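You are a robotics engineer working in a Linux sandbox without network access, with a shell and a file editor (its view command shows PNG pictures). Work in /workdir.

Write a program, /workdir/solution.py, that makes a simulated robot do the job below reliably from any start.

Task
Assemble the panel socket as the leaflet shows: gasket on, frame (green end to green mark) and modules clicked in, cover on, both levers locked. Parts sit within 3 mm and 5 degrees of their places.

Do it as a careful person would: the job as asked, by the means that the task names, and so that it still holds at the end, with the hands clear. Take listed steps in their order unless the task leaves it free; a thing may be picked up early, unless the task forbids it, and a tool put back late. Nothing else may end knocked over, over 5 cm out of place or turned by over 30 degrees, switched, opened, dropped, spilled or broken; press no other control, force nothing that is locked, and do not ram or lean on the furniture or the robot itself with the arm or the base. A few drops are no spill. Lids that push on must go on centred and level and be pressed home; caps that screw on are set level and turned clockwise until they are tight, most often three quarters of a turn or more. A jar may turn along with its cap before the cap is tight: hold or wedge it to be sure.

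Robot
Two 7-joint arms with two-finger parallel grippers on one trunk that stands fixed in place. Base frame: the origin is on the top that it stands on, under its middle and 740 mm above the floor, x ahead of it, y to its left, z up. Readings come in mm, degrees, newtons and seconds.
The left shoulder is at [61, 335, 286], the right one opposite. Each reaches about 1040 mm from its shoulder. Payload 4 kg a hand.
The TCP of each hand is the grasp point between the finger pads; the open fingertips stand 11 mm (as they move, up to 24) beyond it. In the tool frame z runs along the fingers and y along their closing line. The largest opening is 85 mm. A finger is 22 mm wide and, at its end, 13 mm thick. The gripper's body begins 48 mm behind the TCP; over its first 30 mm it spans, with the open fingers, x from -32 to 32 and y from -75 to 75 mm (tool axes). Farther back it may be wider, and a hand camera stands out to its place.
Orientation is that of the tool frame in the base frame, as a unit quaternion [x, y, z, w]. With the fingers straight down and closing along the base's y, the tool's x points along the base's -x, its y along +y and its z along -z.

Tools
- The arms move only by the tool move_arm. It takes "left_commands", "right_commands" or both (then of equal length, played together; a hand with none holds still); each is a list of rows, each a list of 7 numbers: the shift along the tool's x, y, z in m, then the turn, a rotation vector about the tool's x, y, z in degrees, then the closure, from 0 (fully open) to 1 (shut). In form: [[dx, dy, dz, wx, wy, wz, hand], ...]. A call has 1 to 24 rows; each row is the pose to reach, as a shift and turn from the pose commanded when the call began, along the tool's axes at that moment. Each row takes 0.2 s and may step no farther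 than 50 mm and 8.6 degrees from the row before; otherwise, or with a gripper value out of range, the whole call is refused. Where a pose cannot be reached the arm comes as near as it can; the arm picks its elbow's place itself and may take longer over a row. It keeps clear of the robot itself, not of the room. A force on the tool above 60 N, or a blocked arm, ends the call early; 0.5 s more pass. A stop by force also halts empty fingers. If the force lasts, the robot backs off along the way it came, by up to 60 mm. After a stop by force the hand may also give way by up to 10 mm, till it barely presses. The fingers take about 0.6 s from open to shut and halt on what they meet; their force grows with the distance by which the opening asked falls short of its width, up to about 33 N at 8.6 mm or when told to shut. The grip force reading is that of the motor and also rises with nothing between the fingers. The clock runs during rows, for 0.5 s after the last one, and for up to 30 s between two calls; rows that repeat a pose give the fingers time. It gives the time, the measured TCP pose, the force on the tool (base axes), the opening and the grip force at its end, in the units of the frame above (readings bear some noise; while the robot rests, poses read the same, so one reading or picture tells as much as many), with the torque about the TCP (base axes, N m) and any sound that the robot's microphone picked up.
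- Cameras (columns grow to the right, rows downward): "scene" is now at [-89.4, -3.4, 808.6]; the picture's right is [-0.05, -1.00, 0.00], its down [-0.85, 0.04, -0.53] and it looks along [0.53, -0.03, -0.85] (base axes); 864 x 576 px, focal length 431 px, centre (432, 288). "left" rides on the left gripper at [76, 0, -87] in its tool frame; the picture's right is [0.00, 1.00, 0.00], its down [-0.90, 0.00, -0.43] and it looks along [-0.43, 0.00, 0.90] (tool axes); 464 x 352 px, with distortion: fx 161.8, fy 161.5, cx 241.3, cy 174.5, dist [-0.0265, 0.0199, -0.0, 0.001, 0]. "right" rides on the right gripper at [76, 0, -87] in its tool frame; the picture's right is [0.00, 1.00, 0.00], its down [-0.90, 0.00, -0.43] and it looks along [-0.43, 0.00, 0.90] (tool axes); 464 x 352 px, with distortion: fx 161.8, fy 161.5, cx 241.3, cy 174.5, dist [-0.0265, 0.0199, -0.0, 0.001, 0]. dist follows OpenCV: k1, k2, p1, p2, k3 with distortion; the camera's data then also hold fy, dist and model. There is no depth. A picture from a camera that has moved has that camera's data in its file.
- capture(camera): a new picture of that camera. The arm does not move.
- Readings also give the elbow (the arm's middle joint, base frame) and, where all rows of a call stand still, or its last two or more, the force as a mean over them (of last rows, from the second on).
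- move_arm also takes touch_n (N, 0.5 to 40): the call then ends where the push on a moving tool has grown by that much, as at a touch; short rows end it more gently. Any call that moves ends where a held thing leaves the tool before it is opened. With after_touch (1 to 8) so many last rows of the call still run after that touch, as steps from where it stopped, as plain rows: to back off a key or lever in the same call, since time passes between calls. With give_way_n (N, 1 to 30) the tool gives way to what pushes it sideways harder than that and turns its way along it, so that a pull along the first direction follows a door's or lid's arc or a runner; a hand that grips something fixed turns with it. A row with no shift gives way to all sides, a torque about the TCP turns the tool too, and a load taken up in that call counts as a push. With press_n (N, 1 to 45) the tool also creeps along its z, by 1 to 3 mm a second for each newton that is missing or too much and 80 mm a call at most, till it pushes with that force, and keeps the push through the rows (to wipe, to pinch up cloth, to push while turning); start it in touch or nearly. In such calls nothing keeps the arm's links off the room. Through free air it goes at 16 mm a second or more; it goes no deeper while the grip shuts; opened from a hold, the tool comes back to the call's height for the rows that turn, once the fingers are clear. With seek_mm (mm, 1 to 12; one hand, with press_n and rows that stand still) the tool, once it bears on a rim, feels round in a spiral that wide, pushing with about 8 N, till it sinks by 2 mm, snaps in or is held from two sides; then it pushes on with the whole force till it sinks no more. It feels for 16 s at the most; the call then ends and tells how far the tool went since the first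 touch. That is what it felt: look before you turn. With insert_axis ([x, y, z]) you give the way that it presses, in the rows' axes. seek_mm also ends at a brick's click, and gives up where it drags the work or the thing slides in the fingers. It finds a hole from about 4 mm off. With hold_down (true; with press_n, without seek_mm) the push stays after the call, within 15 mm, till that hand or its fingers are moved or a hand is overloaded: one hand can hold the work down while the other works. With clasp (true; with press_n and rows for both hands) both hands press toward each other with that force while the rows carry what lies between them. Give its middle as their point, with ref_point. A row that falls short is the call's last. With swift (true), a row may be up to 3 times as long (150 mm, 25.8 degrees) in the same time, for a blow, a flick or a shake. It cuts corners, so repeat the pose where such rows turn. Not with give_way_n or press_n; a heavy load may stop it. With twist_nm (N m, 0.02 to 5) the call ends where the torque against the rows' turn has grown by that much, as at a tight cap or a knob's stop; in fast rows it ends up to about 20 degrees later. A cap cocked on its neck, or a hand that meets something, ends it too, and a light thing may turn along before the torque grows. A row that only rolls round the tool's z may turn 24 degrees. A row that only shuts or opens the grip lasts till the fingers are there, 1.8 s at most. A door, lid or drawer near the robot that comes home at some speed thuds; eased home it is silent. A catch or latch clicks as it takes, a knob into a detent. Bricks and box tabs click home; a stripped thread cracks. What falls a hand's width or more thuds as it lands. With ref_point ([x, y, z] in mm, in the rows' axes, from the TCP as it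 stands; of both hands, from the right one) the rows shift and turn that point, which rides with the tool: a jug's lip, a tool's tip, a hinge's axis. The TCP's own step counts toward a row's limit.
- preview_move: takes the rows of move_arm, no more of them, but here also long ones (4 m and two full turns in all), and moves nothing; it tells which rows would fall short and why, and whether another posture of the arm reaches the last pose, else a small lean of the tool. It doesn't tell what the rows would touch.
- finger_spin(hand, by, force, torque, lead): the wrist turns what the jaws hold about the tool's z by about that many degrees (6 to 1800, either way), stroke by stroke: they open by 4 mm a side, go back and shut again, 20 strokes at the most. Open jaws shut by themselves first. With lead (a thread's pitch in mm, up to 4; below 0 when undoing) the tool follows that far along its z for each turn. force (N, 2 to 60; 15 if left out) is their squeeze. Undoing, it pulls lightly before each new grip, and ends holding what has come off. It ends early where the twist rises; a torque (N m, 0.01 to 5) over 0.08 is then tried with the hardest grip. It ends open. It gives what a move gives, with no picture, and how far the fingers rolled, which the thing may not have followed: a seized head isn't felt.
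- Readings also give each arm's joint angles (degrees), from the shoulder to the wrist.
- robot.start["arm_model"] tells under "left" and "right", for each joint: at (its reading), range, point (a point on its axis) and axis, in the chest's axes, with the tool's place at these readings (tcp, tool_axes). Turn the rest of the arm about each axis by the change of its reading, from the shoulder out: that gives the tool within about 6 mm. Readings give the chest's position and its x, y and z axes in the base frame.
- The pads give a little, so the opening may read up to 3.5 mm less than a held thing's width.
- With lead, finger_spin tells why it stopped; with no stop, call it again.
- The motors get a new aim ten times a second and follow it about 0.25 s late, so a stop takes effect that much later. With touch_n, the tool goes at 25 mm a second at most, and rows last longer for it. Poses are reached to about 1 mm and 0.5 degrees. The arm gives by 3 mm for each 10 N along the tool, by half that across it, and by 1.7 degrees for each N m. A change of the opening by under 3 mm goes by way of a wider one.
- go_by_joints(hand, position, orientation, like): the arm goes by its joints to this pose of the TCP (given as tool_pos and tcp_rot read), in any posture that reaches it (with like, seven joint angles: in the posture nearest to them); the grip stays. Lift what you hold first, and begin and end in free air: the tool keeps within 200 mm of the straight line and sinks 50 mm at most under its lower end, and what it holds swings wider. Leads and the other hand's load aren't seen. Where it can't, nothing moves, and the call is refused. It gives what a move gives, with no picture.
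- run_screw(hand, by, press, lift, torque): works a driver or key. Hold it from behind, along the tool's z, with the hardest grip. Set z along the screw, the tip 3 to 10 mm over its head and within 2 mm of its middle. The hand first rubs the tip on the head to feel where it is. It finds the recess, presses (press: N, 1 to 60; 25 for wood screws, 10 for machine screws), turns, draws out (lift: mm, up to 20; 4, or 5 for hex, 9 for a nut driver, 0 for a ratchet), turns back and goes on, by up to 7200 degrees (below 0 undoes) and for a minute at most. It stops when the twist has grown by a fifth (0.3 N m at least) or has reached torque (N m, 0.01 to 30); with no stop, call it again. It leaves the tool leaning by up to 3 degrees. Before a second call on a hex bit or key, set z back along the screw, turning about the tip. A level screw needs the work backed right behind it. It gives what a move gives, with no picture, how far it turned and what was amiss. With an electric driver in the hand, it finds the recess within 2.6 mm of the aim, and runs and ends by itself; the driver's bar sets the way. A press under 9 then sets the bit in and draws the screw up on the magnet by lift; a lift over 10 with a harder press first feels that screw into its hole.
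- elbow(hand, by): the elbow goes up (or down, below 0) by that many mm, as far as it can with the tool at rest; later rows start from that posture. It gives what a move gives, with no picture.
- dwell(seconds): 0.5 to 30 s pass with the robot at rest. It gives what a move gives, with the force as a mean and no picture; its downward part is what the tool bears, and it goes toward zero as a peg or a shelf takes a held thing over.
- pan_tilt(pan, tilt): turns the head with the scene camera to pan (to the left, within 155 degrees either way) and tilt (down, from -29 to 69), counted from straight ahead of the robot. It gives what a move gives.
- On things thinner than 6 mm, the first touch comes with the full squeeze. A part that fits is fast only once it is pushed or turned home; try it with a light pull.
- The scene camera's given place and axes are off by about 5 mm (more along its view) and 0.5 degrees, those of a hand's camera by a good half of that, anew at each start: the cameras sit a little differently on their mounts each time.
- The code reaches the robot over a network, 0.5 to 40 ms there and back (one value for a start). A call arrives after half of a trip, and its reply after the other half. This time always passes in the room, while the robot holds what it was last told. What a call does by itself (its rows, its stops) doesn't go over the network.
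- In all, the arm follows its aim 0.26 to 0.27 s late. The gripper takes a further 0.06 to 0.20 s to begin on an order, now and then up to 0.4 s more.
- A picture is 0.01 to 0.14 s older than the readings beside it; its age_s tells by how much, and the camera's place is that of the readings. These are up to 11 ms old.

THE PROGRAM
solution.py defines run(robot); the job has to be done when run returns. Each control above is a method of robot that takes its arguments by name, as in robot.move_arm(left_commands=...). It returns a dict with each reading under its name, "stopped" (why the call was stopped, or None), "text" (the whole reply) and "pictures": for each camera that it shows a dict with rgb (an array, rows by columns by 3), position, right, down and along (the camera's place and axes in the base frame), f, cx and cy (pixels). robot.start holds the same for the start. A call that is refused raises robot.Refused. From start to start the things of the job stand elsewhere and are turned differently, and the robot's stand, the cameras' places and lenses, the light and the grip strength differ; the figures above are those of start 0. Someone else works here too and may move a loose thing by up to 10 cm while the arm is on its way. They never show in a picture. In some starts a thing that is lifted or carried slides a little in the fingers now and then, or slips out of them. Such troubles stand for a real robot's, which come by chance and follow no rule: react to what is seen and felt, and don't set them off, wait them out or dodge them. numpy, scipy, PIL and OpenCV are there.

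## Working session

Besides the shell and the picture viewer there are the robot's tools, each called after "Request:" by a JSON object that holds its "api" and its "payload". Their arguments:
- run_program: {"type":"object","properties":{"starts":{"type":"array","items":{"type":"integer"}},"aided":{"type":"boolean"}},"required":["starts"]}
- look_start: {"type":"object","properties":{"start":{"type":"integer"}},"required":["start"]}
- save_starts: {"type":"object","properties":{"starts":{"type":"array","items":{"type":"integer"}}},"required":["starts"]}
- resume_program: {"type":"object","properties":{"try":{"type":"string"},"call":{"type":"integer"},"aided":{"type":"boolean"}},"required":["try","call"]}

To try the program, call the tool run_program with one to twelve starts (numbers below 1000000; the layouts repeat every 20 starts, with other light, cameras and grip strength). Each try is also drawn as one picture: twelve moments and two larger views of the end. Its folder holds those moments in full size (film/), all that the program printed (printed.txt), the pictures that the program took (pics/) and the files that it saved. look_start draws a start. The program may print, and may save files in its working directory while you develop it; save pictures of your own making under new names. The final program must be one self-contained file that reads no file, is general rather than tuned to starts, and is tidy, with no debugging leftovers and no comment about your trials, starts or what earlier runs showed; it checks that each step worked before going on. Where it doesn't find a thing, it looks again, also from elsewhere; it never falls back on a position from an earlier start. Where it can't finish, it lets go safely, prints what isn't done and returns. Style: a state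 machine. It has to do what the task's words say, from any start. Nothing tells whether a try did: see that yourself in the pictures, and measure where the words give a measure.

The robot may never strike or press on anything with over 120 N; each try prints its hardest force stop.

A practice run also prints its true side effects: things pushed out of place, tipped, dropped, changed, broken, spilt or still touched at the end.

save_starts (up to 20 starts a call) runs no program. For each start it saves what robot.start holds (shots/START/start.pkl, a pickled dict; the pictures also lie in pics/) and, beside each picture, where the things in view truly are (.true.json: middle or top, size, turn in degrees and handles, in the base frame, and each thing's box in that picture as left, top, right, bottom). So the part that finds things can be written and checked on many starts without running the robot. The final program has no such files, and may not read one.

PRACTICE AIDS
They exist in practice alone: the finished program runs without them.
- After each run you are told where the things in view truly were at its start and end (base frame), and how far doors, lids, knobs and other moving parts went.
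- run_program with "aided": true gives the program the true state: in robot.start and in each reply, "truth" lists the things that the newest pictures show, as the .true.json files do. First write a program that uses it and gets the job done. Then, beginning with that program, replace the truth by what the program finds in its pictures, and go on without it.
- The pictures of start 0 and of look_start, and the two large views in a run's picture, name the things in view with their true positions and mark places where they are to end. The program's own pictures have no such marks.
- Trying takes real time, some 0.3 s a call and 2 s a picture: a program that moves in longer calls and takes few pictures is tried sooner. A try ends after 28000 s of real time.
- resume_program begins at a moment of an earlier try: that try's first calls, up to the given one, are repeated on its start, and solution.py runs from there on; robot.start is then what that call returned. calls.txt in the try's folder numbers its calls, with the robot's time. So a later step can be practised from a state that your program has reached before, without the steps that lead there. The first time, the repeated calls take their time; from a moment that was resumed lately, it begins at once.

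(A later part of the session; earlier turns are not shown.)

```bash
cd /workdir && sed -n 344,1012p solution.py
```

```text
# ======================================================================== pictures

NOMINAL_MOUNT = shift(76.3, 0, -86.4) @ turn(-25.54 * Y) @ turn(90 * Z)

COLOURS = {  # ranges of hue, saturation and brightness
    "orange": ((12, 34), (0.45, 1), (0.55, 2)),
    "yellow": ((44, 64), (0.45, 1), (0.6, 2)),
    "green": ((95, 155), (0.35, 1), (0.2, 2)),
    "blue": ((200, 222), (0.42, 1), (0.78, 2)),
    "navy": ((210, 235), (0.35, 1), (0.25, 0.72)),
    "purple": ((252, 290), (0.28, 1), (0.45, 2)),
    "white": ((0, 360), (0, 0.16), (0.82, 2)),
    "grey": ((0, 360), (0, 0.14), (0.62, 0.9)),
    "metal": ((0, 360), (0, 0.16), (0.5, 2)),
    "slate": ((0, 360), (0, 0.2), (0.38, 0.64)),
    "shade": ((0, 360), (0, 0.25), (0.15, 0.72)),
    "black": ((0, 360), (0, 1), (0, 0.5)),
}


def ramp(values, low, high):
    return np.clip((values - low) / (high - low), 0, 1)


def band(values, low, high, fade):
    return ramp(values, low - fade, low) * ramp(-values, -high - fade, -high)


class View:
    """A picture with its camera. A hand camera's pose follows from the tool's pose and its mount."""

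    def __init__(self, picture, arm=None):
        self.rgb = picture["rgb"].astype(np.float32)
        self.focal = np.array([picture["f"], picture.get("fy", picture["f"])])
        self.centre = np.array([picture["cx"], picture["cy"]])
        self.lens = picture.get("dist", np.zeros(5))
        self.maps = {}
        self.arm = arm
        if arm:
            self.tool = arm.pose
            self.hand = Body(gripper_solids(arm.width)[:10], self.tool)
        else:
            self.hand = None
            self.placed = shift(picture["position"])
            axes = np.column_stack([picture["right"], picture["down"], picture["along"]])
            self.placed[:3, :3] = Rotation.from_matrix(axes).as_matrix()

    @property
    def camera(self):
        return self.tool @ self.arm.mount if self.arm else self.placed

    def project(self, points):
        """Pixel coordinates (column, row); what lies outside the lens's field lands far off the picture."""
        local = apply(inverse(self.camera), points)
        depth = np.maximum(local[..., 2], 1.0)
        x, y = np.clip(local[..., 0] / depth, -3, 3), np.clip(local[..., 1] / depth, -3, 3)
        k1, k2, p1, p2, k3 = self.lens
        r2 = np.minimum(x * x + y * y, 4.0)
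        scale = np.where(local[..., 2] > 1, 1 + r2 * (k1 + r2 * (k2 + r2 * k3)), 1e3)
        bent = np.stack([x * scale + 2 * p1 * x * y + p2 * (r2 + 2 * x * x),
                         y * scale + p1 * (r2 + 2 * y * y) + 2 * p2 * x * y], axis=-1)
        return bent * self.focal + self.centre - 0.5

    def inside(self, pixels, border=3):
        limit = np.array(self.rgb.shape[1::-1]) - 1 - border
        return ((pixels > border) & (pixels < limit)).all(axis=-1)

    def shows(self, points, others):
        """Which points lie in the picture with neither the hand nor another thing in front."""
        eye = self.camera[:3, 3]
        shown = self.inside(self.project(points))
        for body in [*others, *([self.hand] if self.hand else [])]:
            shown &= ~body.hides(points, eye, 0.8)
        return shown

    @cached_property
    def open(self):
        """1 where the picture shows the room, 0 on the hand and at the border."""
        mask = np.zeros(self.rgb.shape[:2], np.float32)
        mask[2:-2, 2:-2] = 1
        for solid in self.hand.solids if self.hand else []:
            outline = np.clip(self.project(apply(self.tool, corners(solid))), -999, 999)
            cv2.fillConvexPoly(mask, cv2.convexHull(outline.astype(np.int32)), 0)
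        return cv2.erode(mask, np.ones((5, 5)))

    def ignore(self, points):
        """Takes the pixels round these points out of all searches."""
        pixels = self.project(points)
        columns, rows = pixels[self.inside(pixels, 0)].round().astype(int).T
        mask = np.ones_like(self.open)
        mask[rows, columns] = 0
        self.open *= cv2.erode(mask, np.ones((7, 7)))

    @cached_property
    def tones(self):
        """Hue, saturation and brightness, with the table counted as white."""
        pixels = self.rgb[::3, ::3][self.open[::3, ::3] > 0]
        pale = pixels[np.ptp(pixels, axis=1) < 0.25 * pixels.max(axis=1)]
        table = np.median(pale[pale.sum(axis=1) >= np.percentile(pale.sum(axis=1), 40)], axis=0)
        smooth = cv2.GaussianBlur(self.rgb, (0, 0), 0.7)
        hue, saturation, brightness = cv2.split(cv2.cvtColor(smooth / table, cv2.COLOR_RGB2HSV))
        glare = 0.13 * ramp(table.min(), 236, 252) * (smooth.max(axis=2) < 252)
        return hue, saturation, brightness * (1 - glare)

    @cached_property
    def grain(self):
        """The strength (up to 1) and the doubled angle of the edge at each pixel, as a vector."""
        smooth = cv2.GaussianBlur(self.rgb, (0, 0), 0.7)
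        dx, dy = cv2.Sobel(smooth, -1, 1, 0) / 8, cv2.Sobel(smooth, -1, 0, 1) / 8
        energy = (dx * dx + dy * dy).mean(axis=2)
        level = energy + 0.3 * cv2.dilate(energy, np.ones((5, 5))) + 5
        return np.dstack([(dx * dx - dy * dy).mean(axis=2), 2 * (dx * dy).mean(axis=2)]) / level[..., None]

    @cached_property
    def busy(self):
        """How much edges of several directions meet round each pixel, from 0 to 1."""
        strength = cv2.GaussianBlur(np.linalg.norm(self.grain, axis=2), (0, 0), 6)
        mixed = strength - np.linalg.norm(cv2.GaussianBlur(self.grain, (0, 0), 6), axis=2)
        return ramp(mixed, 0.02, 0.25)

    def edge_map(self, blur):
        if blur not in self.maps:
            self.maps[blur] = cv2.GaussianBlur(self.grain, (0, 0), blur) * np.hypot(1, blur * 0.8)
        return self.maps[blur]

    def paint(self, colour):
        """How much each pixel is of the named colour, from 0 to 1."""
        if colour not in self.maps:
            hue, saturation, brightness = self.tones
            if colour == "print":
                share = ramp(cv2.GaussianBlur(np.linalg.norm(self.grain, axis=2), (0, 0), 4), 0.1, 0.3)
            elif colour == "ink":
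                share = ramp(-cv2.GaussianBlur(brightness, (0, 0), 1.5), -0.85, -0.65) * self.paint("print")
            elif colour == "cord":  # thin, and darker than what lies on both sides
                beside = cv2.morphologyEx(brightness, cv2.MORPH_CLOSE, np.ones((9, 9))) + 1e-3
                share = ramp(1 - brightness / beside, 0.1, 0.35) * ramp(0.35 * beside - brightness, -0.27, -0.15)
            elif colour == "barred":
                share = ramp(cv2.GaussianBlur(self.paint("black"), (0, 0), 3), 0.1, 0.35) * self.paint("print")
            else:
                hues, saturations, brightnesses = COLOURS[colour]
                share = band(hue, *hues, 8) * band(saturation, *saturations, 0.1) * band(brightness, *brightnesses, 0.1)
            self.maps[colour] = share.astype(np.float32)
        return self.maps[colour]

    def smear(self, colour, blur):
        """The colour's share; that of thin lines is widened, so that a pose which is a little off still meets them."""
        if colour != "cord":
            return self.paint(colour)
        if (colour, blur) not in self.maps:
            widened = cv2.GaussianBlur(self.paint(colour), (0, 0), blur) * np.hypot(1, blur / 2)
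            self.maps[colour, blur] = np.minimum(widened, 1)
        return self.maps[colour, blur]

    def edges_of(self, shape, pose, others):
        """The edge points that show: their indices, places, pixels and inward normals in the picture."""
        eye = self.camera[:3, 3]
        facing = np.einsum("nfk,nk->nf", shape.faces, unit(apply(inverse(pose), eye) - shape.point))
        outline = (facing.max(axis=1) > 0.03) & (facing.min(axis=1) < 0.03)
        crease = (facing.min(axis=1) > 0.12) & ~shape.outline_only
        index = np.flatnonzero(outline | crease)
        points = apply(pose, shape.point[index])
        keep = self.shows(points, others) & ~Body(shape.solids, pose).hides(points, eye, -0.6)
        index, points = index[keep], points[keep]
        pixels = self.project(points)
        run = self.project(points + shape.along[index] @ pose[:3, :3].T) - pixels
        normals = unit(run[:, ::-1] * [1, -1])
        inward = self.project(points + shape.inward[index] @ pose[:3, :3].T) - pixels
        normals *= np.where((inward * normals).sum(axis=1) < 0, -1, 1)[:, None]
        return index, points, pixels, normals

    def find_edges(self, pixels, normals, contrast, reach):
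        """For each pixel, the offset along its normal of the likeliest edge nearby, and that edge's strength."""
        steps = np.arange(-reach - 1, reach + 1.01, 0.25)
        lines = pixels[:, None] + steps[:, None] * normals[:, None]
        sideways = normals[:, None, ::-1] * [1, -1]
        profile = np.mean([sample(self.rgb, lines + k * sideways) for k in (-1, 0, 1)], axis=0)
        change = profile[:, 6:] - profile[:, :-6]
        steps = steps[3:-3]
        slope = np.linalg.norm(change, axis=2)
        peak = (slope[:, 1:-1] >= slope[:, :-2]) & (slope[:, 1:-1] > slope[:, 2:])
        peak &= change[:, 1:-1].sum(axis=2) * contrast[:, None] >= 0
        strength = np.where(peak, slope[:, 1:-1], 0)
        best = np.argmax(np.sqrt(strength) * np.exp(-(steps[1:-1] / reach) ** 2), axis=1)
        rows = np.arange(len(best))
        before, top, after = (slope[rows, best + k] for k in range(3))
        between = np.clip(0.5 * (before - after) / (before - 2 * top + after - 1e-6), -1, 1)
        return steps[best + 1] + 0.25 * between, strength[rows, best]

    def slopes(self, points, normals):
        """How many pixels each point moves along its normal for a millimetre along each base axis."""
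        pixels = self.project(points)
        return np.column_stack([((self.project(points + 0.1 * axis) - pixels) * normals).sum(axis=1) * 10
                                for axis in (X, Y, Z)])


def sample(image, pixels):
    """Bilinear values of an image at a 2D array of pixel coordinates."""
    return cv2.remap(image, pixels.astype(np.float32), None, cv2.INTER_LINEAR, borderMode=cv2.BORDER_REPLICATE)


# ======================================================================== fitting shapes to pictures

FREE = np.array([20, 20, 20, 20, 20, 20.0])
LEVEL = np.array([20, 20, 0.05, 0.02, 0.02, 20])
MOUNT_SPREAD = np.array([3, 3, 5, 0.4, 0.4, 0.4])
FROM_COARSE = (24, 20, 16, 12, 10, 8, 6, 4, 3, 2, 2, 1.5)


@dataclass
class Fit:
    pose: np.ndarray
    support: float
    enclosure: float


def fit_shape(shape, pose, views, spread=FREE, others=(), reaches=(4, 3, 2, 2, 1.5), prior=None, axes=np.eye(3),
              calibrate=None):
    """Moves the shape till its edges lie on those in the pictures.

    spread is how far (mm, degrees, in the given axes) it is expected to be from the prior pose. With
    calibrate, that arm's camera mount is fitted as well. support is the share of edge points that were
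    met, and enclosure tells whether these lie on several sides of the shape.
    """
    prior = pose if prior is None else prior
    stiffness = np.zeros((12, 12))
    stiffness[:3, :3] = stiffness[3:6, 3:6] = axes.T
    stiffness[:6] /= spread[:, None]
    stiffness[6:, 6:] = np.diag(1 / MOUNT_SPREAD)
    for reach in reaches:
        middle = apply(pose, shape.middle)
        rows, offsets, strengths, sides = [], [], [], []
        for view in views:
            index, points, pixels, normals = view.edges_of(shape, pose, others)
            if len(index) == 0:
                continue
            offset, strength = view.find_edges(pixels, normals, shape.contrast[index], reach)
            slopes = view.slopes(points, normals)
            row = np.zeros((len(index), 12))
            row[:, :3], row[:, 3:6] = slopes, np.radians(np.cross(points - middle, slopes))
            if calibrate and view.arm is calibrate:
                camera = view.camera
                row[:, 6:9] = -slopes @ camera[:3, :3]
                row[:, 9:] = -np.radians(np.cross(points - camera[:3, 3], slopes)) @ camera[:3, :3]
            rows.append(row)
            offsets.append(offset)
            strengths.append(strength)
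            sides.append(unit(slopes * [1, 1, 0]))
        if not rows:
            return Fit(pose, 0.0, 0.0)
        rows, offsets = np.vstack(rows), np.concatenate(offsets)
        trust = np.clip((np.concatenate(strengths) - 4) / 12, 0, 1)
        drift = np.zeros(12)
        drift[:6] = [*(middle - apply(prior, shape.middle)), *rotvec_between(prior, pose)]
        if calibrate:
            moved = inverse(NOMINAL_MOUNT) @ calibrate.mount
            drift[6:] = [*moved[:3, 3], *rotvec_between(np.eye(4), moved)]
        step = np.zeros(12)
        for scale in (reach / 2, reach / 3, reach / 4, reach / 4):
            weights = 0.5 * trust / (1 + ((offsets - rows @ step) / scale) ** 2)
            step = np.linalg.solve(rows.T @ (weights[:, None] * rows) + stiffness.T @ stiffness,
                                   rows.T @ (weights * offsets) - stiffness.T @ stiffness @ drift)
        pose = shift(step[:3]) @ turn_about(middle, step[3:6]) @ pose
        if calibrate:
            calibrate.mount = calibrate.mount @ shift(step[6:9]) @ turn(step[9:])
    met = trust * np.exp(-((offsets - rows @ step) / 0.9) ** 2)
    level = [axis for axis in pose[:3, :3].T if abs(axis[2]) < abs(pose[2, :3]).max()]
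    on_side = np.maximum(np.vstack(sides) @ np.transpose([*level, *np.negative(level)]) - 0.4, 0)
    by_side = np.sort(met @ on_side / (on_side.sum(axis=0) + 1))
    return Fit(pose, float(met.mean()), float(min(1, by_side[1] / 0.45)))


# ======================================================================== finding things

TALLEST_THING, TALLEST_PART, TALLEST_FALLEN_PART = 275.0, 60.0, 140.0


@dataclass(eq=False)
class Kind:
    """A sort of thing: how it looks, and how it may rest."""
    name: str
    shape: Shape
    colour: str
    grid: float  # the step of the search for it
    rests: tuple = (np.eye(4),)  # its poses on the table
    loose: bool = False
    rolls: tuple = (0,)  # how it may lean on something else
    repeat: tuple = ()  # the shift after which its pattern looks nearly the same
    grip_span: float = 0.27  # how far off its middle it may be gripped, as a share of its length
    full_turn: float = 180.0

    @property
    def is_module(self):
        return self.shape in (MODULE, SIGNAL_MODULE)

    def turns(self):
        return np.arange(0, self.full_turn, min(180 * self.grid / self.shape.size, 22.5))


@dataclass(eq=False)
class Thing:
    kind: Kind
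    pose: np.ndarray
    rating: float = 1.0
    fitted: bool = False

    @property
    def body(self):
        return Body(self.kind.shape.solids, self.pose)

    @property
    def middle(self):
        return apply(self.pose, self.kind.shape.middle)

    @property
    def swatches(self):
        return apply(self.pose, self.kind.shape.swatch)


def best_of(things):
    return max(things, key=lambda thing: thing.rating)
< truncated lines 321-413 >
...ple(view.paint(kind.colour), view.project(grid)) for view in views]
    hit = sum(shares, sums[0]) > 0.05
    for view, share in zip(views, shares):
        pixels = view.project(grid)
        weight = sample(view.open, pixels) * (200 / np.linalg.norm(grid - view.camera[:3, 3], axis=2)) ** 2
        weight[hit] *= view.shows(grid[hit], others)
        busy = sample(view.busy, pixels) if kind.is_module else 1
        sharp = sample(np.linalg.norm(view.edge_map(2.5), axis=2), pixels)
        sums += weight * share * busy, weight * sharp, weight * share, weight
    reach = int(shape.size / cell) + 5
    inner, edges, outer = (np.pad(cv2.GaussianBlur(total / (sums[3] + 0.02), (0, 0), 1.2), reach) for total in sums[:3])

    def match(image, points, yaw):
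        shifts = np.round(apply(turn(yaw * Z), points)[:, :2] / cell).astype(int) + reach
        return sum(image[y:y + len(span), x:x + len(span)] for x, y in shifts) / len(shifts)

    promise = np.max([match(inner, swatches, yaw) * (0.3 + match(edges, rim, yaw))
                      * (1 - 0.6 * match(outer, rim + 15 * unit(rim * [1, 1, 0]), yaw) if shape is MODULE else 1)
                      for yaw in kind.turns()], axis=0)
    around = np.ones((int(shape.size / 4 / cell) * 2 + 3,) * 2)
    peaks = (promise >= cv2.dilate(promise, around)) & (promise > 0.03) & (np.hypot(span, span[:, None]) <= radius)
    return grid[peaks][np.argsort(-promise[peaks])[:count]] * [1, 1, 0]


def first_guesses(kind, views, others, middle, radius, count):
    """Round each blob, the likeliest poses on a coarse grid of places and turns; the best ones first."""
    steps = [shift(x * kind.grid, y * kind.grid, 0) for x in range(-2, 3) for y in range(-2, 3) if abs(x * y) < 4]
    guesses = []
    for rest in kind.rests:
        pattern = np.array([step @ turn(yaw * Z) for step in steps for yaw in kind.turns()])
        for place in blobs(kind, rest, views, others, middle, radius, 2 * count):
            scores = likelihood(kind, shift(place) @ pattern @ rest, views, others, 2.5)
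            best = shift(place) @ pattern[np.argmax(scores)]
            for roll in kind.rolls:
                poses = best @ np.array(steps) @ rolled(kind.shape, rest, roll)
                scores = likelihood(kind, poses, views, others, 2.5)
                if scores.max() > 0.05:
                    rough = fit_thing(kind, poses[np.argmax(scores)], views, others, LEVEL / 4, reaches=(4, 3, 2))
                    guesses.append((scores.max() * (rough.rating + 0.1), poses[np.argmax(scores)]))
    guesses.sort(key=lambda guess: -guess[0])
    return [pose for score, pose in guesses[:count] if score > 0.15 * guesses[0][0]]


def obstacles(kind, others):
    """The bodies that a thing of this kind can't be sunk in; a module may be in a pocket of the frame."""
    return [body for body in others if not (kind.is_module and body.solids is FRAME.solids)]


def restfulness(kind, poses, others):
    """For each pose, from 0 to 1, how well a part there touches the table or a low thing without being sunk in it."""
    shape = kind.shape
    rim = np.vstack([shape.corners, shape.point[::len(shape.point) // 24 + 1]])
    points = rim @ poses[:, :3, :3].transpose(0, 2, 1) + poses[:, None, :3, 3]
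    least = points[..., 2].min(axis=1)
    for body in obstacles(kind, others):
        for solid in body.solids if body.highest() < TALLEST_FALLEN_PART else ():
            outside = np.abs(apply(inverse(body.pose), points) - solid.mean(axis=0)) - np.ptp(solid, axis=0) / 2
            least = np.minimum(least, outside.max(axis=2).min(axis=1))
    return ramp(least, -10, -3) * ramp(-least, -25, -10)


def tumbled_guesses(kind, views, others, middle, radius, count):
    """Poses of any tilt and height, drawn where the pictures agree on the kind's colour and then varied."""
    shape, random = kind.shape, np.random.default_rng(0)
    cue = "green" if shape is FRAME else ""
    cloud = random.uniform([-radius, -radius, 0], [radius, radius, 135], (500, 500, 3)) + middle * [1, 1, 0]
    sums = np.zeros((2, 500, 500), np.float32)
    for view in views:
        pixels = view.project(cloud)
        weight = sample(view.open, pixels) * [view.shows(row, others) for row in cloud]
        busy = sample(view.busy, pixels) if shape is SIGNAL_MODULE else 1
        sums += weight * busy * sample(view.paint(cue or kind.colour), pixels), weight
    odds = (sums[0] / (sums[1] + 1)).ravel().astype(float) ** 5 + 1e-12
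    anchors = random.choice(shape.swatch[shape.swatch_colour == cue], 40000)
    poses = np.tile(np.eye(4), (len(anchors), 1, 1))
    poses[:, :3, :3] = Rotation.from_quat(random.normal(size=(len(anchors), 4))).as_matrix()
    poses[:, :3, 3] = (random.choice(cloud.reshape(-1, 3), len(anchors), p=odds / odds.sum())
                       - np.einsum("nij,nj->ni", poses[:, :3, :3], anchors))
    scores = likelihood(kind, poses, views, others, 4, restfulness(kind, poses, others))
    for kept, size, blur in ((300, 1, 4), (200, 0.7, 2.5), (120, 0.5, 2.5), (60, 0.3, 1.5), (40, 0.2, 1.5)):
        steps = random.normal(0, size * np.repeat([5, 200 / np.sqrt(shape.size * 10)], 3), (kept, 30, 6))
        steps[:, 0] = 0
        poses = varied(shape, np.repeat(poses[np.argsort(-scores)[:kept]], 30, axis=0), steps.reshape(-1, 6))
        scores = likelihood(kind, poses, views, others, blur, restfulness(kind, poses, others))
        best = scores.reshape(kept, 30).argmax(axis=1) + 30 * np.arange(kept)
        poses, scores = poses[best], scores[best]
    guesses = []
    for pose in poses[np.argsort(-scores)]:
        outline = apply(pose, shape.corners)
        if all(np.linalg.norm(outline[:, None] - other, axis=2).min(axis=1).max() > 6 for _, other in guesses):
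            guesses.append((pose, outline))
    plain_side_up = [pose for fallen in FALLEN_FRAME_KINDS if shape is FRAME
                     for pose in first_guesses(fallen, views, others, middle, radius, 4)]
    return [pose for pose, _ in guesses[:count]] + plain_side_up


def close_in(kind, pose, views, others, spread):
    """Draws poses round the given one, again and again round the best of them."""
    random = np.random.default_rng(0)
    mean, cover = np.zeros(6), np.diag(spread ** 2)
    for blur in (2.5, 2.5, 2.5, 1.5, 1.5, 1.5, 0.8, 0.8):
        draws = random.multivariate_normal(mean, cover, 120, method="cholesky")
        order = np.argsort(-likelihood(kind, varied(kind.shape, pose, draws), views, others, blur))[:14]
        steps = draws[order] - mean
        mean, cover = draws[order].mean(axis=0), 0.25 * cover + 0.75 * steps.T @ steps / len(steps)
    return varied(kind.shape, pose, mean[None])[0]


def spill(kind, pose, views, others):
    """How much of the kind's colour shows just outside its outline."""
    shares = []
    for view in views:
        _, _, pixels, normals = view.edges_of(kind.shape, pose, others)
        outline = cv2.convexHull(view.project(apply(pose, kind.shape.corners)).astype(np.float32))
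        beside = [point for point in pixels - 4 * normals if cv2.pointPolygonTest(outline, point, True) < -3]
        shares += list(sample(view.paint(kind.colour), np.array([beside]))[0]) if beside else []
    return float(np.mean(shares)) if shares else 0.0


def fit_thing(kind, pose, views, others, spread, **options):
    """The thing whose edges lie nearest to this pose, rated from 0 to 1."""
    fit = fit_shape(kind.shape, pose, views, spread, others, **{"reaches": (3, 2, 2, 1.5), **options})
    colour = rate(kind, fit.pose[None], views, others, 0.8)[0][0]
    if kind.shape is MODULE:
        colour *= 1 - spill(kind, fit.pose, views, others)
    gap = min((Body(kind.shape.shell, fit.pose).gap(body) for body in obstacles(kind, others)), default=0)
    return Thing(kind, fit.pose, float(colour * fit.support * fit.enclosure * ramp(gap, -15, -3)))


def best_repeat(thing, views, others, spread):
    """The thing, or a better fit some repeats of its pattern to either side."""
    for side in (-1, 1) if thing.kind.repeat else ():
        for _ in range(3):
            rival = fit_thing(thing.kind, thing.pose @ shift(side * np.array(thing.kind.repeat)), views, others, spread)
            if rival.rating <= thing.rating:
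                break
            thing = rival
    return thing


def floors_round(body, others):
    """The heights at which a body may stand: the table's, and the tops of the boxes close to it."""
    boxes = [Body(solid[None], other.pose) for other in others if other.gap(body) < 6 for solid in other.solids]
    return {0} | {round(near.highest()) for near in boxes if near.gap(body) < 6}


def refine(kind, pose, views, others):
    """The thing that the pictures show near this pose; unless they show it leaning, it stands level."""
    views = [view for view in views if view.shows(apply(pose, kind.shape.point[::7]), []).any()]

    def best_near(start, spread):
        thing = fit_thing(kind, close_in(kind, start, views, others, spread), views, others, spread * 1.5)
        return best_repeat(thing, views, others, spread * 1.5)

    level_spread = np.array([kind.grid * 0.7] * 2 + [0.03, 0.02, 0.02, 6])
    if not kind.loose:
        return best_near(pose, level_spread)
    free_spread = np.maximum(level_spread, [0, 0, 5, 6, 6, 0])
    free = best_near(pose, free_spread)
    propped = any(free.body.gap(body) < 3 for body in others)
    if propped:
        free = best_of([free, fit_thing(kind, pose, views, others, FREE / 3), best_near(free.pose, free_spread * 1.4),
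                        fit_thing(kind, pose, views, others, FREE, reaches=FROM_COARSE[-6:])])
    poses = [levelled(kind.shape, free.pose, floor) for floor in floors_round(free.body, others)]
    poses = [pose for pose in poses if distance(pose, free.pose) < 12 and angle_between(pose, free.pose) < 22]
    if not poses:
        return free
    level = best_of([fit_thing(kind, pose, views, others, LEVEL) for pose in poses]
                    + [best_near(pose, level_spread) for pose in poses])
    if propped:
        free = best_of([free, fit_thing(kind, level.pose, views, others, FREE / 3)])
    leans = angle_between(free.pose, levelled(kind.shape, free.pose)) > 2.5 or distance(free.pose, level.pose) > 5
    return free if leans and level.rating < (0.88 if propped else 0.6) * free.rating else level


def find(kind, views, others, middle, radius, count=4, guesses=()):
    """What may be things of this kind round a place, the best first."""
    guesses = [*guesses, *first_guesses(kind, views, others, middle, radius, count)]
    found = []
    for thing in sorted((refine(kind, pose, views, others) for pose in guesses), key=lambda thing: -thing.rating):
        if all(np.linalg.norm(thing.middle - other.middle) > 14 and thing.body.gap(other.body) > -4 for other in found):
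            found.append(thing)
    return found


def find_leaflet(views, socket):
    """The leaflet stands somewhere round the socket and faces it."""
    poses = np.array([socket.pose @ turn(yaw * Z) @ shift(x, y, 0) @ LEAFLET_KIND.rests[0] for yaw in range(0, 360, 6)
                      for x in range(-160, 161, 20) for y in range(140, 341, 20)])
    scores = likelihood(LEAFLET_KIND, poses, views, [], 2.5)
    return best_of(refine(LEAFLET_KIND, pose, views, []) for pose in poses[np.argsort(-scores)[:4]])


def patch_of(thing, points, face, views, others):
    """For each picture that shows it well, the pixels of a patch on one of the thing's faces."""
    points, face = apply(thing.pose, points), thing.pose[:3, :3] @ face
    return [(view, view.project(points)[None]) for view in views
            if unit(view.camera[:3, 3] - points.mean(axis=0)) @ face > 0.4 and view.shows(points, others).all()]


def holes_on(part, views, others):
    """How spotted the face is that the part's pose takes for its top; None where no picture shows it."""
    span = part.kind.shape.span
    long, short = (X, Y) if span[0] > span[1] else (Y, X)
    steps = np.linspace(-0.385, 0.385, int(long @ span * 0.8))
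    points = [span * (step * long + side * short + Z) for step in steps for side in np.linspace(-0.24, 0.24, 5)]
    trend = np.vander(steps, 3)
    spots = []
    for view, pixels in patch_of(part, points, Z, views, others):
        lines = sample(view.rgb, pixels).reshape(len(steps), -1)
        rest = lines - trend @ np.linalg.lstsq(trend, lines, rcond=None)[0]
        spots.append(rest.reshape(-1, 3).std(axis=0).max() / lines.reshape(-1, 3).mean(axis=0).max())
    return max(spots, default=None)


def green_at(pose, views, others):
    """How green the +x end of a frame at this pose is."""
    points = apply(pose, [(x, y, z) for x in (52, 56) for y in (-3, 0, 3) for z in (14, 18, 22)])
    shares = []
    for view in views:
        pixels = view.project(points)[view.shows(points, others)]
        shares += list(sample(view.paint("green"), pixels[None])[0]) if len(pixels) else []
    return float(np.mean(shares)) if shares else 0.0


def lever_reach(end, view):
    """How far out a lever's bar stands against the table, seen from over the cover's end."""
    xs = np.arange(70, 96, 0.25)
    points = apply(end, [[(x, y, LOCKED_BAR[2]) for x in xs] for y in range(-20, 21, 5)])
    return xs[np.argmax(np.gradient(sample(view.rgb, view.project(points)).mean(axis=(0, 2))))]


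def marked_kind(socket, slot_x, views):
    """The kind of module whose colour the plate shows beside a slot; None where no picture shows it."""
    points = [(slot_x + x, MARK_Y + y, MARK_Z) for x in (-3, 0, 3) for y in (-3, 0, 3)]
    patches = patch_of(socket, points, Z, views, [Body(SOCKET.solids[2:], socket.pose)])
    return max(MODULE_KINDS, key=lambda kind: sum(
        sample(view.paint(kind.colour), pixels).mean() for view, pixels in patches)) if patches else None


SOCKET_KIND = Kind("socket", SOCKET, "navy", 10, full_turn=360)
LEAFLET_KIND = Kind("leaflet", LEAFLET, "ink", 20, (shift(0, 0, 4.3) @ turn(60 * X),), repeat=(LEAFLET_COLUMN, 0, 0))
BOARD_KIND = Kind("board", BOARD, "yellow", 12)
STAND_KIND = Kind("stand", STAND, "slate", 12)
GASKET_KIND = Kind("gasket", GASKET, "cord", 6, (shift(0, 0, 9),), loose=True, grip_span=0.19)
FRAME_KIND = Kind("frame", FRAME, "barred", 6, (shift(0, 0, 4),), loose=True, rolls=(0, -20, 20),
                  repeat=(17.5, 0, 0), grip_span=0.38)
FALLEN_FRAME_KINDS = [Kind("frame", FRAME, "metal", 6, (resting(FRAME, angle * X, 4),), loose=True, rolls=(0, -20, 20),
                           full_turn=180 if angle == 180 else 360) for angle in (90, 180, 270)]
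COVER_KIND = Kind("cover", COVER, "grey", 7, (shift(0, 0, 4),), loose=True, rolls=(0, -16, 16),
                  grip_span=0.19)
MODULE_RESTS = (np.eye(4), resting(MODULE, 90 * Y))
MODULE_KINDS = [Kind(colour + " module", MODULE, colour, 5, MODULE_RESTS, loose=True)
                for colour in ("orange", "yellow", "blue", "purple")]
MODULE_KINDS += [Kind("white module", SIGNAL_MODULE, "white", 5, MODULE_RESTS, loose=True, repeat=(0, HOLE_PITCH, 0))]
```

```bash
cd /workdir && sed -n 1193,1412p solution.py; sed -n 1621,1730p solution.py; cat dev/build.sh; ls src; cat dev/z6.py dev/off.py | head -120
```

```text
# ======================================================================== the work cell

ROUTE_HEIGHTS = (70, 95, 120, 155, 200, 250, 320)
LIFT = 50.0
TRUNK_BERTHS = (170, 230)


def ahead_of(x, pose):
    """The pose, moved ahead to x if it lies behind that, as between the robot's trunk and an arm's base."""
    return shift(max(0, x - pose[0, 3]) * X) @ pose


class Cell:
    """What is known of the table, and the arms' ways over it. One arm works while the other waits at its home."""

    def __init__(self, robot):
        self.arms = [Arm(robot, side) for side in ("left", "right")]
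        self.things = []
        self.leaflet = None
        self.held = None  # a Thing whose pose is in the tool frame
        self.tried = []  # poses of the tool at which a grasp has been tried
        self.spots = []  # places where parts have been set down
        self.floor = TALLEST_THING  # below this height there may be things that aren't known yet

    def bodies(self, *without):
        return [ROBOT] + [thing.body for thing in self.things if thing not in without]

    def movers(self, tool, width):
        """The hand at this pose, and what it holds."""
        held = [Body(self.held.kind.shape.solids, tool @ self.held.pose)] if self.held else []
        return [Body(gripper_solids(width), tool), *held]

    def raised(self, tool, width, height):
        """The pose, lifted as far as it takes to have the hand and its load over that height."""
        return shift(0, 0, max(0, height - min(mover.lowest() for mover in self.movers(tool, width)))) @ tool

    def forearm_room(self, tool):
        """The gap between the leaflet and the space round the wrist in which the forearm may lie."""
        if not self.leaflet:
            return np.inf
        wrist = flat(*apply(tool, -WRIST_TO_TCP * Z), yaw_of(self.leaflet.pose))
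        return Body(FOREARM_SPACE, wrist).gap(self.leaflet.body)

    def room(self, tool, width, bodies):
        """The narrowest gap round the forearm, the hand and its load at this pose."""
        return min(self.forearm_room(tool), *(min([mover.lowest() - self.floor] + [mover.gap(body) for body in bodies])
                                              for mover in self.movers(tool, width)))

    def route(self, target, opening):
        """The lowest clear way of the working arm to the target: up, across and down. None where there is none."""
        start = self.arm.aim
        ways = [([start], [target])] + [([start, ahead_of(x, start)], [ahead_of(x, target), target])
                                        for x in TRUNK_BERTHS if x > min(start[0, 3], target[0, 3])]
        return next(filter(None, (self.route_by(*way, opening) for way in ways)), None)

    def route_by(self, way_out, way_in, opening):
        """A route that begins and ends with these poses."""
        arm, bodies = self.arm, self.bodies()
        opening = arm.width if self.held else opening
        narrow, wide = sorted((arm.width, opening))
        for berth, height in [(10, height) for height in ROUTE_HEIGHTS] + [(1, height) for height in ROUTE_HEIGHTS[3:]]:
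            across = arm.sweep(*(self.raised(pose, narrow, height) for pose in (way_out[-1], way_in[0])))
            up, down = in_steps(arm.aim, [*way_out[1:], across[0]]), in_steps(across[-1], way_in)
            legs = ((across, wide, berth), (down, opening, 0), (up, wide, min(0, self.room(arm.aim, wide, bodies) - 1)))
            passing = [mover for pose in across[1:-1] if self.leaflet for mover in self.movers(pose, wide)]
            if (all(self.room(pose, width, bodies) > least for poses, width, least in legs for pose in poses)
                    and all(mover.gap(self.leaflet.body) > 35 for mover in passing)):
                return up + in_steps(across[0], [*across, across[-1]]) + down
        return None

    def when_lifted(self, part, arm, tool, width):
        """The cell as it will be when an arm has taken the part with the tool at this pose, and lifted it."""
        later = copy(self)
        later.things = [thing for thing in self.things if thing is not part]
        later.held = Thing(part.kind, inverse(tool) @ part.pose)
        later.arm = copy(arm)
        later.arm.aim, later.arm.width = shift(0, 0, LIFT) @ tool, width
        return later

    def use(self, arm):
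        if arm is not self.arm:
            self.park()
            self.arm = arm

    def park(self):
        """Takes the working arm home, where it gets back its plain posture."""
        arm = self.arm
        if distance(arm.aim, arm.home) < 20:
            return
        if not self.go(arm.home, FULL_OPENING):
            arm.move(arm.within_reach(at_height(arm.aim, max(arm.aim[2, 3], arm.home[2, 3]))), step=20)
            if arm.pose[2, 3] < TALLEST_THING + 60:
                raise Trouble(f"the {arm.side} arm has no way to its home")
        arm.unfold()

    def go(self, target, opening, then=()):
        """Takes the working arm to the target, if it can get there and on through the poses that follow."""
        path = self.route(target, opening)
        if not path or not self.arm.can_follow(path, then):
            return False
        self.arm.travel(path, opening)
        return True

    def effort(self, arm, pose):
        """What it costs to bring an arm to a pose."""
        turning = abs(arm.winding(pose) - arm.winding(arm.aim)) / 250
        repeats = sum(distance(pose, tried) < 12 and abs(pose[:3, 1] @ tried[:3, 1]) > 0.98 for tried in self.tried)
        return arm.strain(pose) ** 2 + turning + 0.7 * (arm is not self.arm) + 1.5 * repeats

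    def reach(self, options, opening):
        """Goes to the cheapest of the options (cost, arm, pose) that can be reached, and gives its pose or None."""
        options = sorted(((cost + self.effort(arm, pose), arm, pose) for cost, arm, pose in options
                          if arm.strain(pose) < 1), key=lambda option: option[0])
        tried = []
        for _, arm, pose in options:
            if tried.count(arm) < 5 and self.room(pose, opening, self.bodies()) > 8:
                tried.append(arm)
                self.use(arm)
                if self.go(pose, opening):
                    return pose
        return None

    def look(self, target, height, sideways=(0,), headings=range(0, 360, 30), arms=None, fault=lambda eye: 0):
        """A list with a picture of a point, or an empty one. fault gives a cost for each place of the camera."""
        options = []
        for arm in arms or self.arms:
            level_axis = np.cross(Z, unit((target - arm.shoulder) * [1, 1, 0]))
            for lean, heading, side in itertools.product(range(-36, 37, 12), headings, sideways):
                pose = (shift(target) @ turn(lean * level_axis) @ turn(heading * Z)
                        @ shift(76 - 0.17 * height, side, height - 86) @ DOWN)
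                if arm.strain(pose) < 1:
                    options.append((abs(lean) / 20 + fault((pose @ arm.mount)[:3, 3]), arm, pose))
        if self.reach(options, FULL_OPENING) is None:
            return []
        view = self.arm.picture()
        if self.leaflet:
            view.ignore(apply(self.leaflet.pose, LEAFLET_SHEET))
        return [view]

    def look_round(self, thing, height=170, count=2):
        """Pictures of a thing, from places apart where the least of it is hidden; from higher up where it is tight."""
        points = apply(thing.pose, thing.kind.shape.corners)
        others = [body for body in self.bodies(thing) if body.gap(thing.body) < 120]
        aside = height * count / (count + 6)
        views = []

        def fault(eye):
            hidden = sum(body.hides(points, eye, -1.5).mean() for body in others)
            alike = sum(max(0, 1 - np.linalg.norm(eye - view.camera[:3, 3]) / (height / 2)) for view in views)
            return 3 * hidden + 4 * alike

        for _ in range(count):
            views += (self.look(thing.middle, height, (-aside, aside), fault=fault)
                      or self.look(thing.middle, 1.5 * height, (-aside, aside), fault=fault))
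        return views

    def look_from_all_sides(self, place, height, first_bearing):
        """Pictures of a place from five points of a ring."""
        aside, views = 0.5 * height, []
        for bearing in first_bearing + np.arange(0, 360, 72):
            wanted = place + apply(turn(bearing * Z), (aside, 0, height))
            views += self.look(place, height, (-aside, 0, aside), fault=lambda eye: np.linalg.norm(eye - wanted) / 25)
        return views

    def look_at_face(self, thing, face):
        """A picture of a thing, obliquely from the side to which one of its faces is turned."""
        to_face = abs(face @ thing.pose[:3, :3]) @ thing.kind.shape.span / 2
        points = thing.middle + (to_face + 3) * face + [-4 * Z, 4 * Z]
        others = self.bodies(thing)

        def fault(eye):
            hidden = sum(body.hides(points, eye, 1).mean() for body in others)
            return 4 * hidden + 12 * max(0, 0.62 - unit(eye - thing.middle) @ face)

        return self.look(thing.middle, 170, (-130, 130), fault=fault)


# ======================================================================== planning grasps

LEANS = range(-60, 61, 15)
PAD = np.array([(x, 0, -z) for x in np.arange(-10, 11, 2) for z in np.arange(0.5, 30)], float)
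PAD_CELL_AREA = 2.0
RELEASE_MARGIN = 8.0
HOVER = 26.0
OVER_TABLE = 0.8  # how close the fingertips come to it
MOST_PLANS = 16
GASKET_DEPTHS = (3, 4.5, 7)


@dataclass(eq=False)
class Step:
    """A part's place. The heights are those of its underside over that place."""
    kind: Kind
    seat: np.ndarray
    clear: float  # where it is clear of all that is fitted before it
    entry: float  # where it meets the rim that guides it
    release: float  # where it is let go
    depths: tuple  # how far the fingers may reach down its sides
    top: float = 0.0  # where it is pressed home, if it is

    def seats(self):
        return [self.seat] if self.kind is FRAME_KIND else [self.seat, self.seat @ turn(180 * Z)]

    def guides(self, pose):
        """Tells whether a part at this pose has entered its guide."""
        x, y, z = apply(inverse(self.seat), pose[:3, 3])
        return np.hypot(x, y) < 3 and z < self.entry - 3 and min(angle_between(seat, pose) for seat in self.seats()) < 8


def steps_for(socket, module_kinds):
    """The leaflet's steps, up to the levers."""
    modules = [Step(kind, socket @ shift(x, 0, 67), 42, 19, 12.5, (11, 15), top=34)
               for kind, x in zip(module_kinds, SLOT_X)]
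    return [Step(GASKET_KIND, socket @ shift(0, 0, SHOULDER_Z), 30, 13, 3, GASKET_DEPTHS),
            Step(FRAME_KIND, socket @ shift(0, 0, 64), 28, 11, 0, (8, 12), top=FRAME_HEIGHT),
            *modules,
            Step(COVER_KIND, socket @ shift(0, 0, 67), 46, 8, 0, (25, 29), top=COVER_HEIGHT)]


# ======================================================================== the state machine

FAINT, SURE, PLAIN = 0.12, 0.36, 0.5  # ratings: worth a look, enough from near by, enough from afar
SPOTTED = 0.045
TABLE_RADIUS = 480.0
MOST_TROUBLES, MOST_BUMPS, MOST_MOVES, MOST_SEARCHES = 30, 3, 10, 6
OVER_SPOT = 25.0
IN_HAND = np.array([2, 0.7, 0.5, 0.7, 2, 0.7])


class State(Enum):
    UNFOLD = auto()     # both arms out of the head camera's way
    LOCATE = auto()     # find the socket
    LEAFLET = auto()    # find the leaflet, the one tall thing on the table
    CALIBRATE = auto()  # fit the hand cameras' mounts on the socket, and read its marks
    SURVEY = auto()     # find all else that is on the table
    CHOOSE = auto()     # take up the next step
    SEARCH = auto()     # look anew for a missing part
    LOOK = auto()       # measure the part from near by
    ORIENT = auto()     # tell its top from its other faces
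    APPROACH = auto()   # plan a grasp and go to it
    GRASP = auto()
    INSERT = auto()
    PRESS = auto()
    CHECK = auto()
    SET_DOWN = auto()   # put the part on a free spot, to take it again
    LOCK = auto()
    RECOVER = auto()
    FINISH = auto()


class Assembly:
    """Each state is the method of its name, which gives the next state or raises Trouble."""

    def __init__(self, robot):
        self.robot = robot
        self.cell = Cell(robot)
        self.socket = None
        self.steps = None  # those that are left
        self.open_levers = {"lever at the green end": 0, "lever at the plain end": 180}
        self.part = self.plan = None
        self.missing = None  # the kind of part that is searched for
        self.last_seen = {}  # by kind, where a missing part was
        self.searches = Counter()  # by kind, how often it was searched for in vain
        self.views = []  # the latest pictures of the part
        self.after_grasp = self.after_trouble = State.UNFOLD
        self.troubles = self.moves = self.presses = 0

    @property
    def arm(self):
        return self.cell.arm

    @property
    def step(self):
        return self.steps[0]

    def run(self):
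        state = State.UNFOLD
        while state:
            try:
                state = getattr(self, state.name.lower())()
            except (Trouble, self.robot.Refused, ValueError) as trouble:
                print(f"{state.name.lower()}: {trouble}")
                self.troubles += 1
                if state is not State.RECOVER:
                    self.after_trouble = state if state.value < State.CHOOSE.value else State.CHOOSE
                state = State.RECOVER if self.troubles < MOST_TROUBLES + 4 else None
        undone = ["all parts"] if self.steps is None else [step.kind.name for step in self.steps]
        undone += self.open_levers
        print("Not done: " + ", ".join(undone) if undone else "The socket is assembled.")

    # -------------------------------------------------------------------- getting to know the table

    def unfold(self):
        for arm in self.cell.arms:
            arm.travel([at_height(arm.aim, max(arm.home[2, 3], arm.aim[2, 3]))], FULL_OPENING)
        for arm in sorted(self.cell.arms, key=lambda arm: -arm.sign * arm.pose[1, 3]):
            arm.unfold()
        return State.LOCATE

    def locate(self):
        cell = self.cell
        for pan in (0, 45, -45):
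            self.robot.pan_tilt(pan=pan, tilt=55)
            self.arm.rest()
            scene = View(self.robot.capture(camera="scene")["pictures"]["scene"])
            for place in blobs(SOCKET_KIND, np.eye(4), [scene], [], 400 * X, 500, 3):
                views = cell.look(place, 410, (-70,)) + cell.look(place, 410, (70,))
                for socket in find(SOCKET_KIND, views, [], place, 130):
                    if fit_shape(SOCKET, socket.pose, views, LEVEL).support > 0.35:
                        self.socket, self.views = socket, [scene, *views]
                        return State.LEAFLET
        raise Trouble("the socket isn't found")

    def leaflet(self):
        leaflet = find_leaflet(self.views, self.socket)
        for x in (-170, 170):
            self.views += self.cell.look(apply(leaflet.pose, (x, -20 * self.troubles, 0)) * [1, 1, 0], 410)
        leaflet = find_leaflet(self.views, self.socket)
        if leaflet.rating < 0.25:
            raise Trouble("the leaflet isn't found")
        self.cell.things, self.cell.leaflet, self.cell.floor = [self.socket, leaflet], leaflet, TALLEST_PART
        for arm in self.cell.arms:
            arm.ridge = apply(leaflet.pose, LEAFLET_RIDGE)
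        return State.CALIBRATE

    def calibrate(self):
        socket, views = self.socket, []
        for arm in sorted(self.cell.arms, key=lambda arm: arm is not self.arm):
            headings = sorted(yaw_of(socket.pose) + np.arange(0, 360, 90),
#!/bin/bash
cd /workdir; cat src/*.py "$@" > solution.py; python3 -m py_compile solution.py
0_header.py
a_geometry.py
b_shapes.py
c_vision.py
d_finding.py
e_arm.py
f_cell.py
g_planning.py
h_assembly.py
from lg import *
run,c1=sys.argv[1],int(sys.argv[2])
L=logs(run); st=int(run.split('start')[1])
l=[l for l in L if l['calls']<=c1][-1]; cell=cell_from(l,st)
part=cell.things[l['snap']['part']]
if len(sys.argv)>3: part.pose=part.pose@s.turn_about(part.kind.shape.middle,float(sys.argv[3])*s.X)
def why(c,tgt,opening):
    arm=c.arm; B=c.bodies(); w=[arm.width] if c.held else [arm.width,opening]; out=[]
    N=['robot']+[t.kind.name[:4] for t in c.things]
    def worst(poses):
        g=[(min(m.gap(b) for m in c.movers(q,max(w))),n) for q in poses for b,n in zip(B,N)]+[(c.forearm_room(q),'fore') for q in poses]
        g=min(g); return f'{g[0]:.0f}{g[1]}'
    for h in (95,155,250,320):
        ac=arm.sweep(c.raised(arm.aim,min(w),h),c.raised(tgt,min(w),h))
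        out.append(f"h{h}: up {worst(s.in_steps(arm.aim,ac[:1]))} ac {worst(ac)} lf {min(m.gap(c.leaflet.body) for q in ac[1:-1] or ac for m in c.movers(q,max(w))):.0f} dn {worst(s.in_steps(ac[-1],[tgt]))}")
    return ' | '.join(out)
plans=s.moving_plans(part,cell,cell.things[0]); print(len(plans),fmt(part.pose))
for p in plans[:16:3]:
    over,tool=p.way_in(part); later=cell.when_lifted(part,p.arm,tool,p.grasp.width); tgt=s.shift(0,0,25)@p.goal@p.grasp.tool
    print(p.arm.side,round(p.cost,1),fmt(tool),'->',fmt(tgt))
    print('   on',later.route(tgt,0) is not None,why(later,tgt,0))
    a=cell.arm; cell.arm=p.arm; print('   to',cell.route(over,p.pick.opening) is not None,why(cell,over,p.pick.opening)); cell.arm=a
_tf = Assembly.tool_for
OFFS = {9: (0, 0), 8: (2.5, 1.5), 7: (2.5, 0), 6: (-1.5, 2.5), 5: (0, 0), 4: (3, -2), 3: (0, 0), 2: (0, 0), 1: (2.5, 2)}
def tool_for(self, pose, height=0.0):
    o = OFFS[len(self.steps)] if Dev.state == 'insert' else (0, 0)
    return shift(*o, 0) @ _tf(self, pose, height)
Assembly.tool_for = tool_for
```

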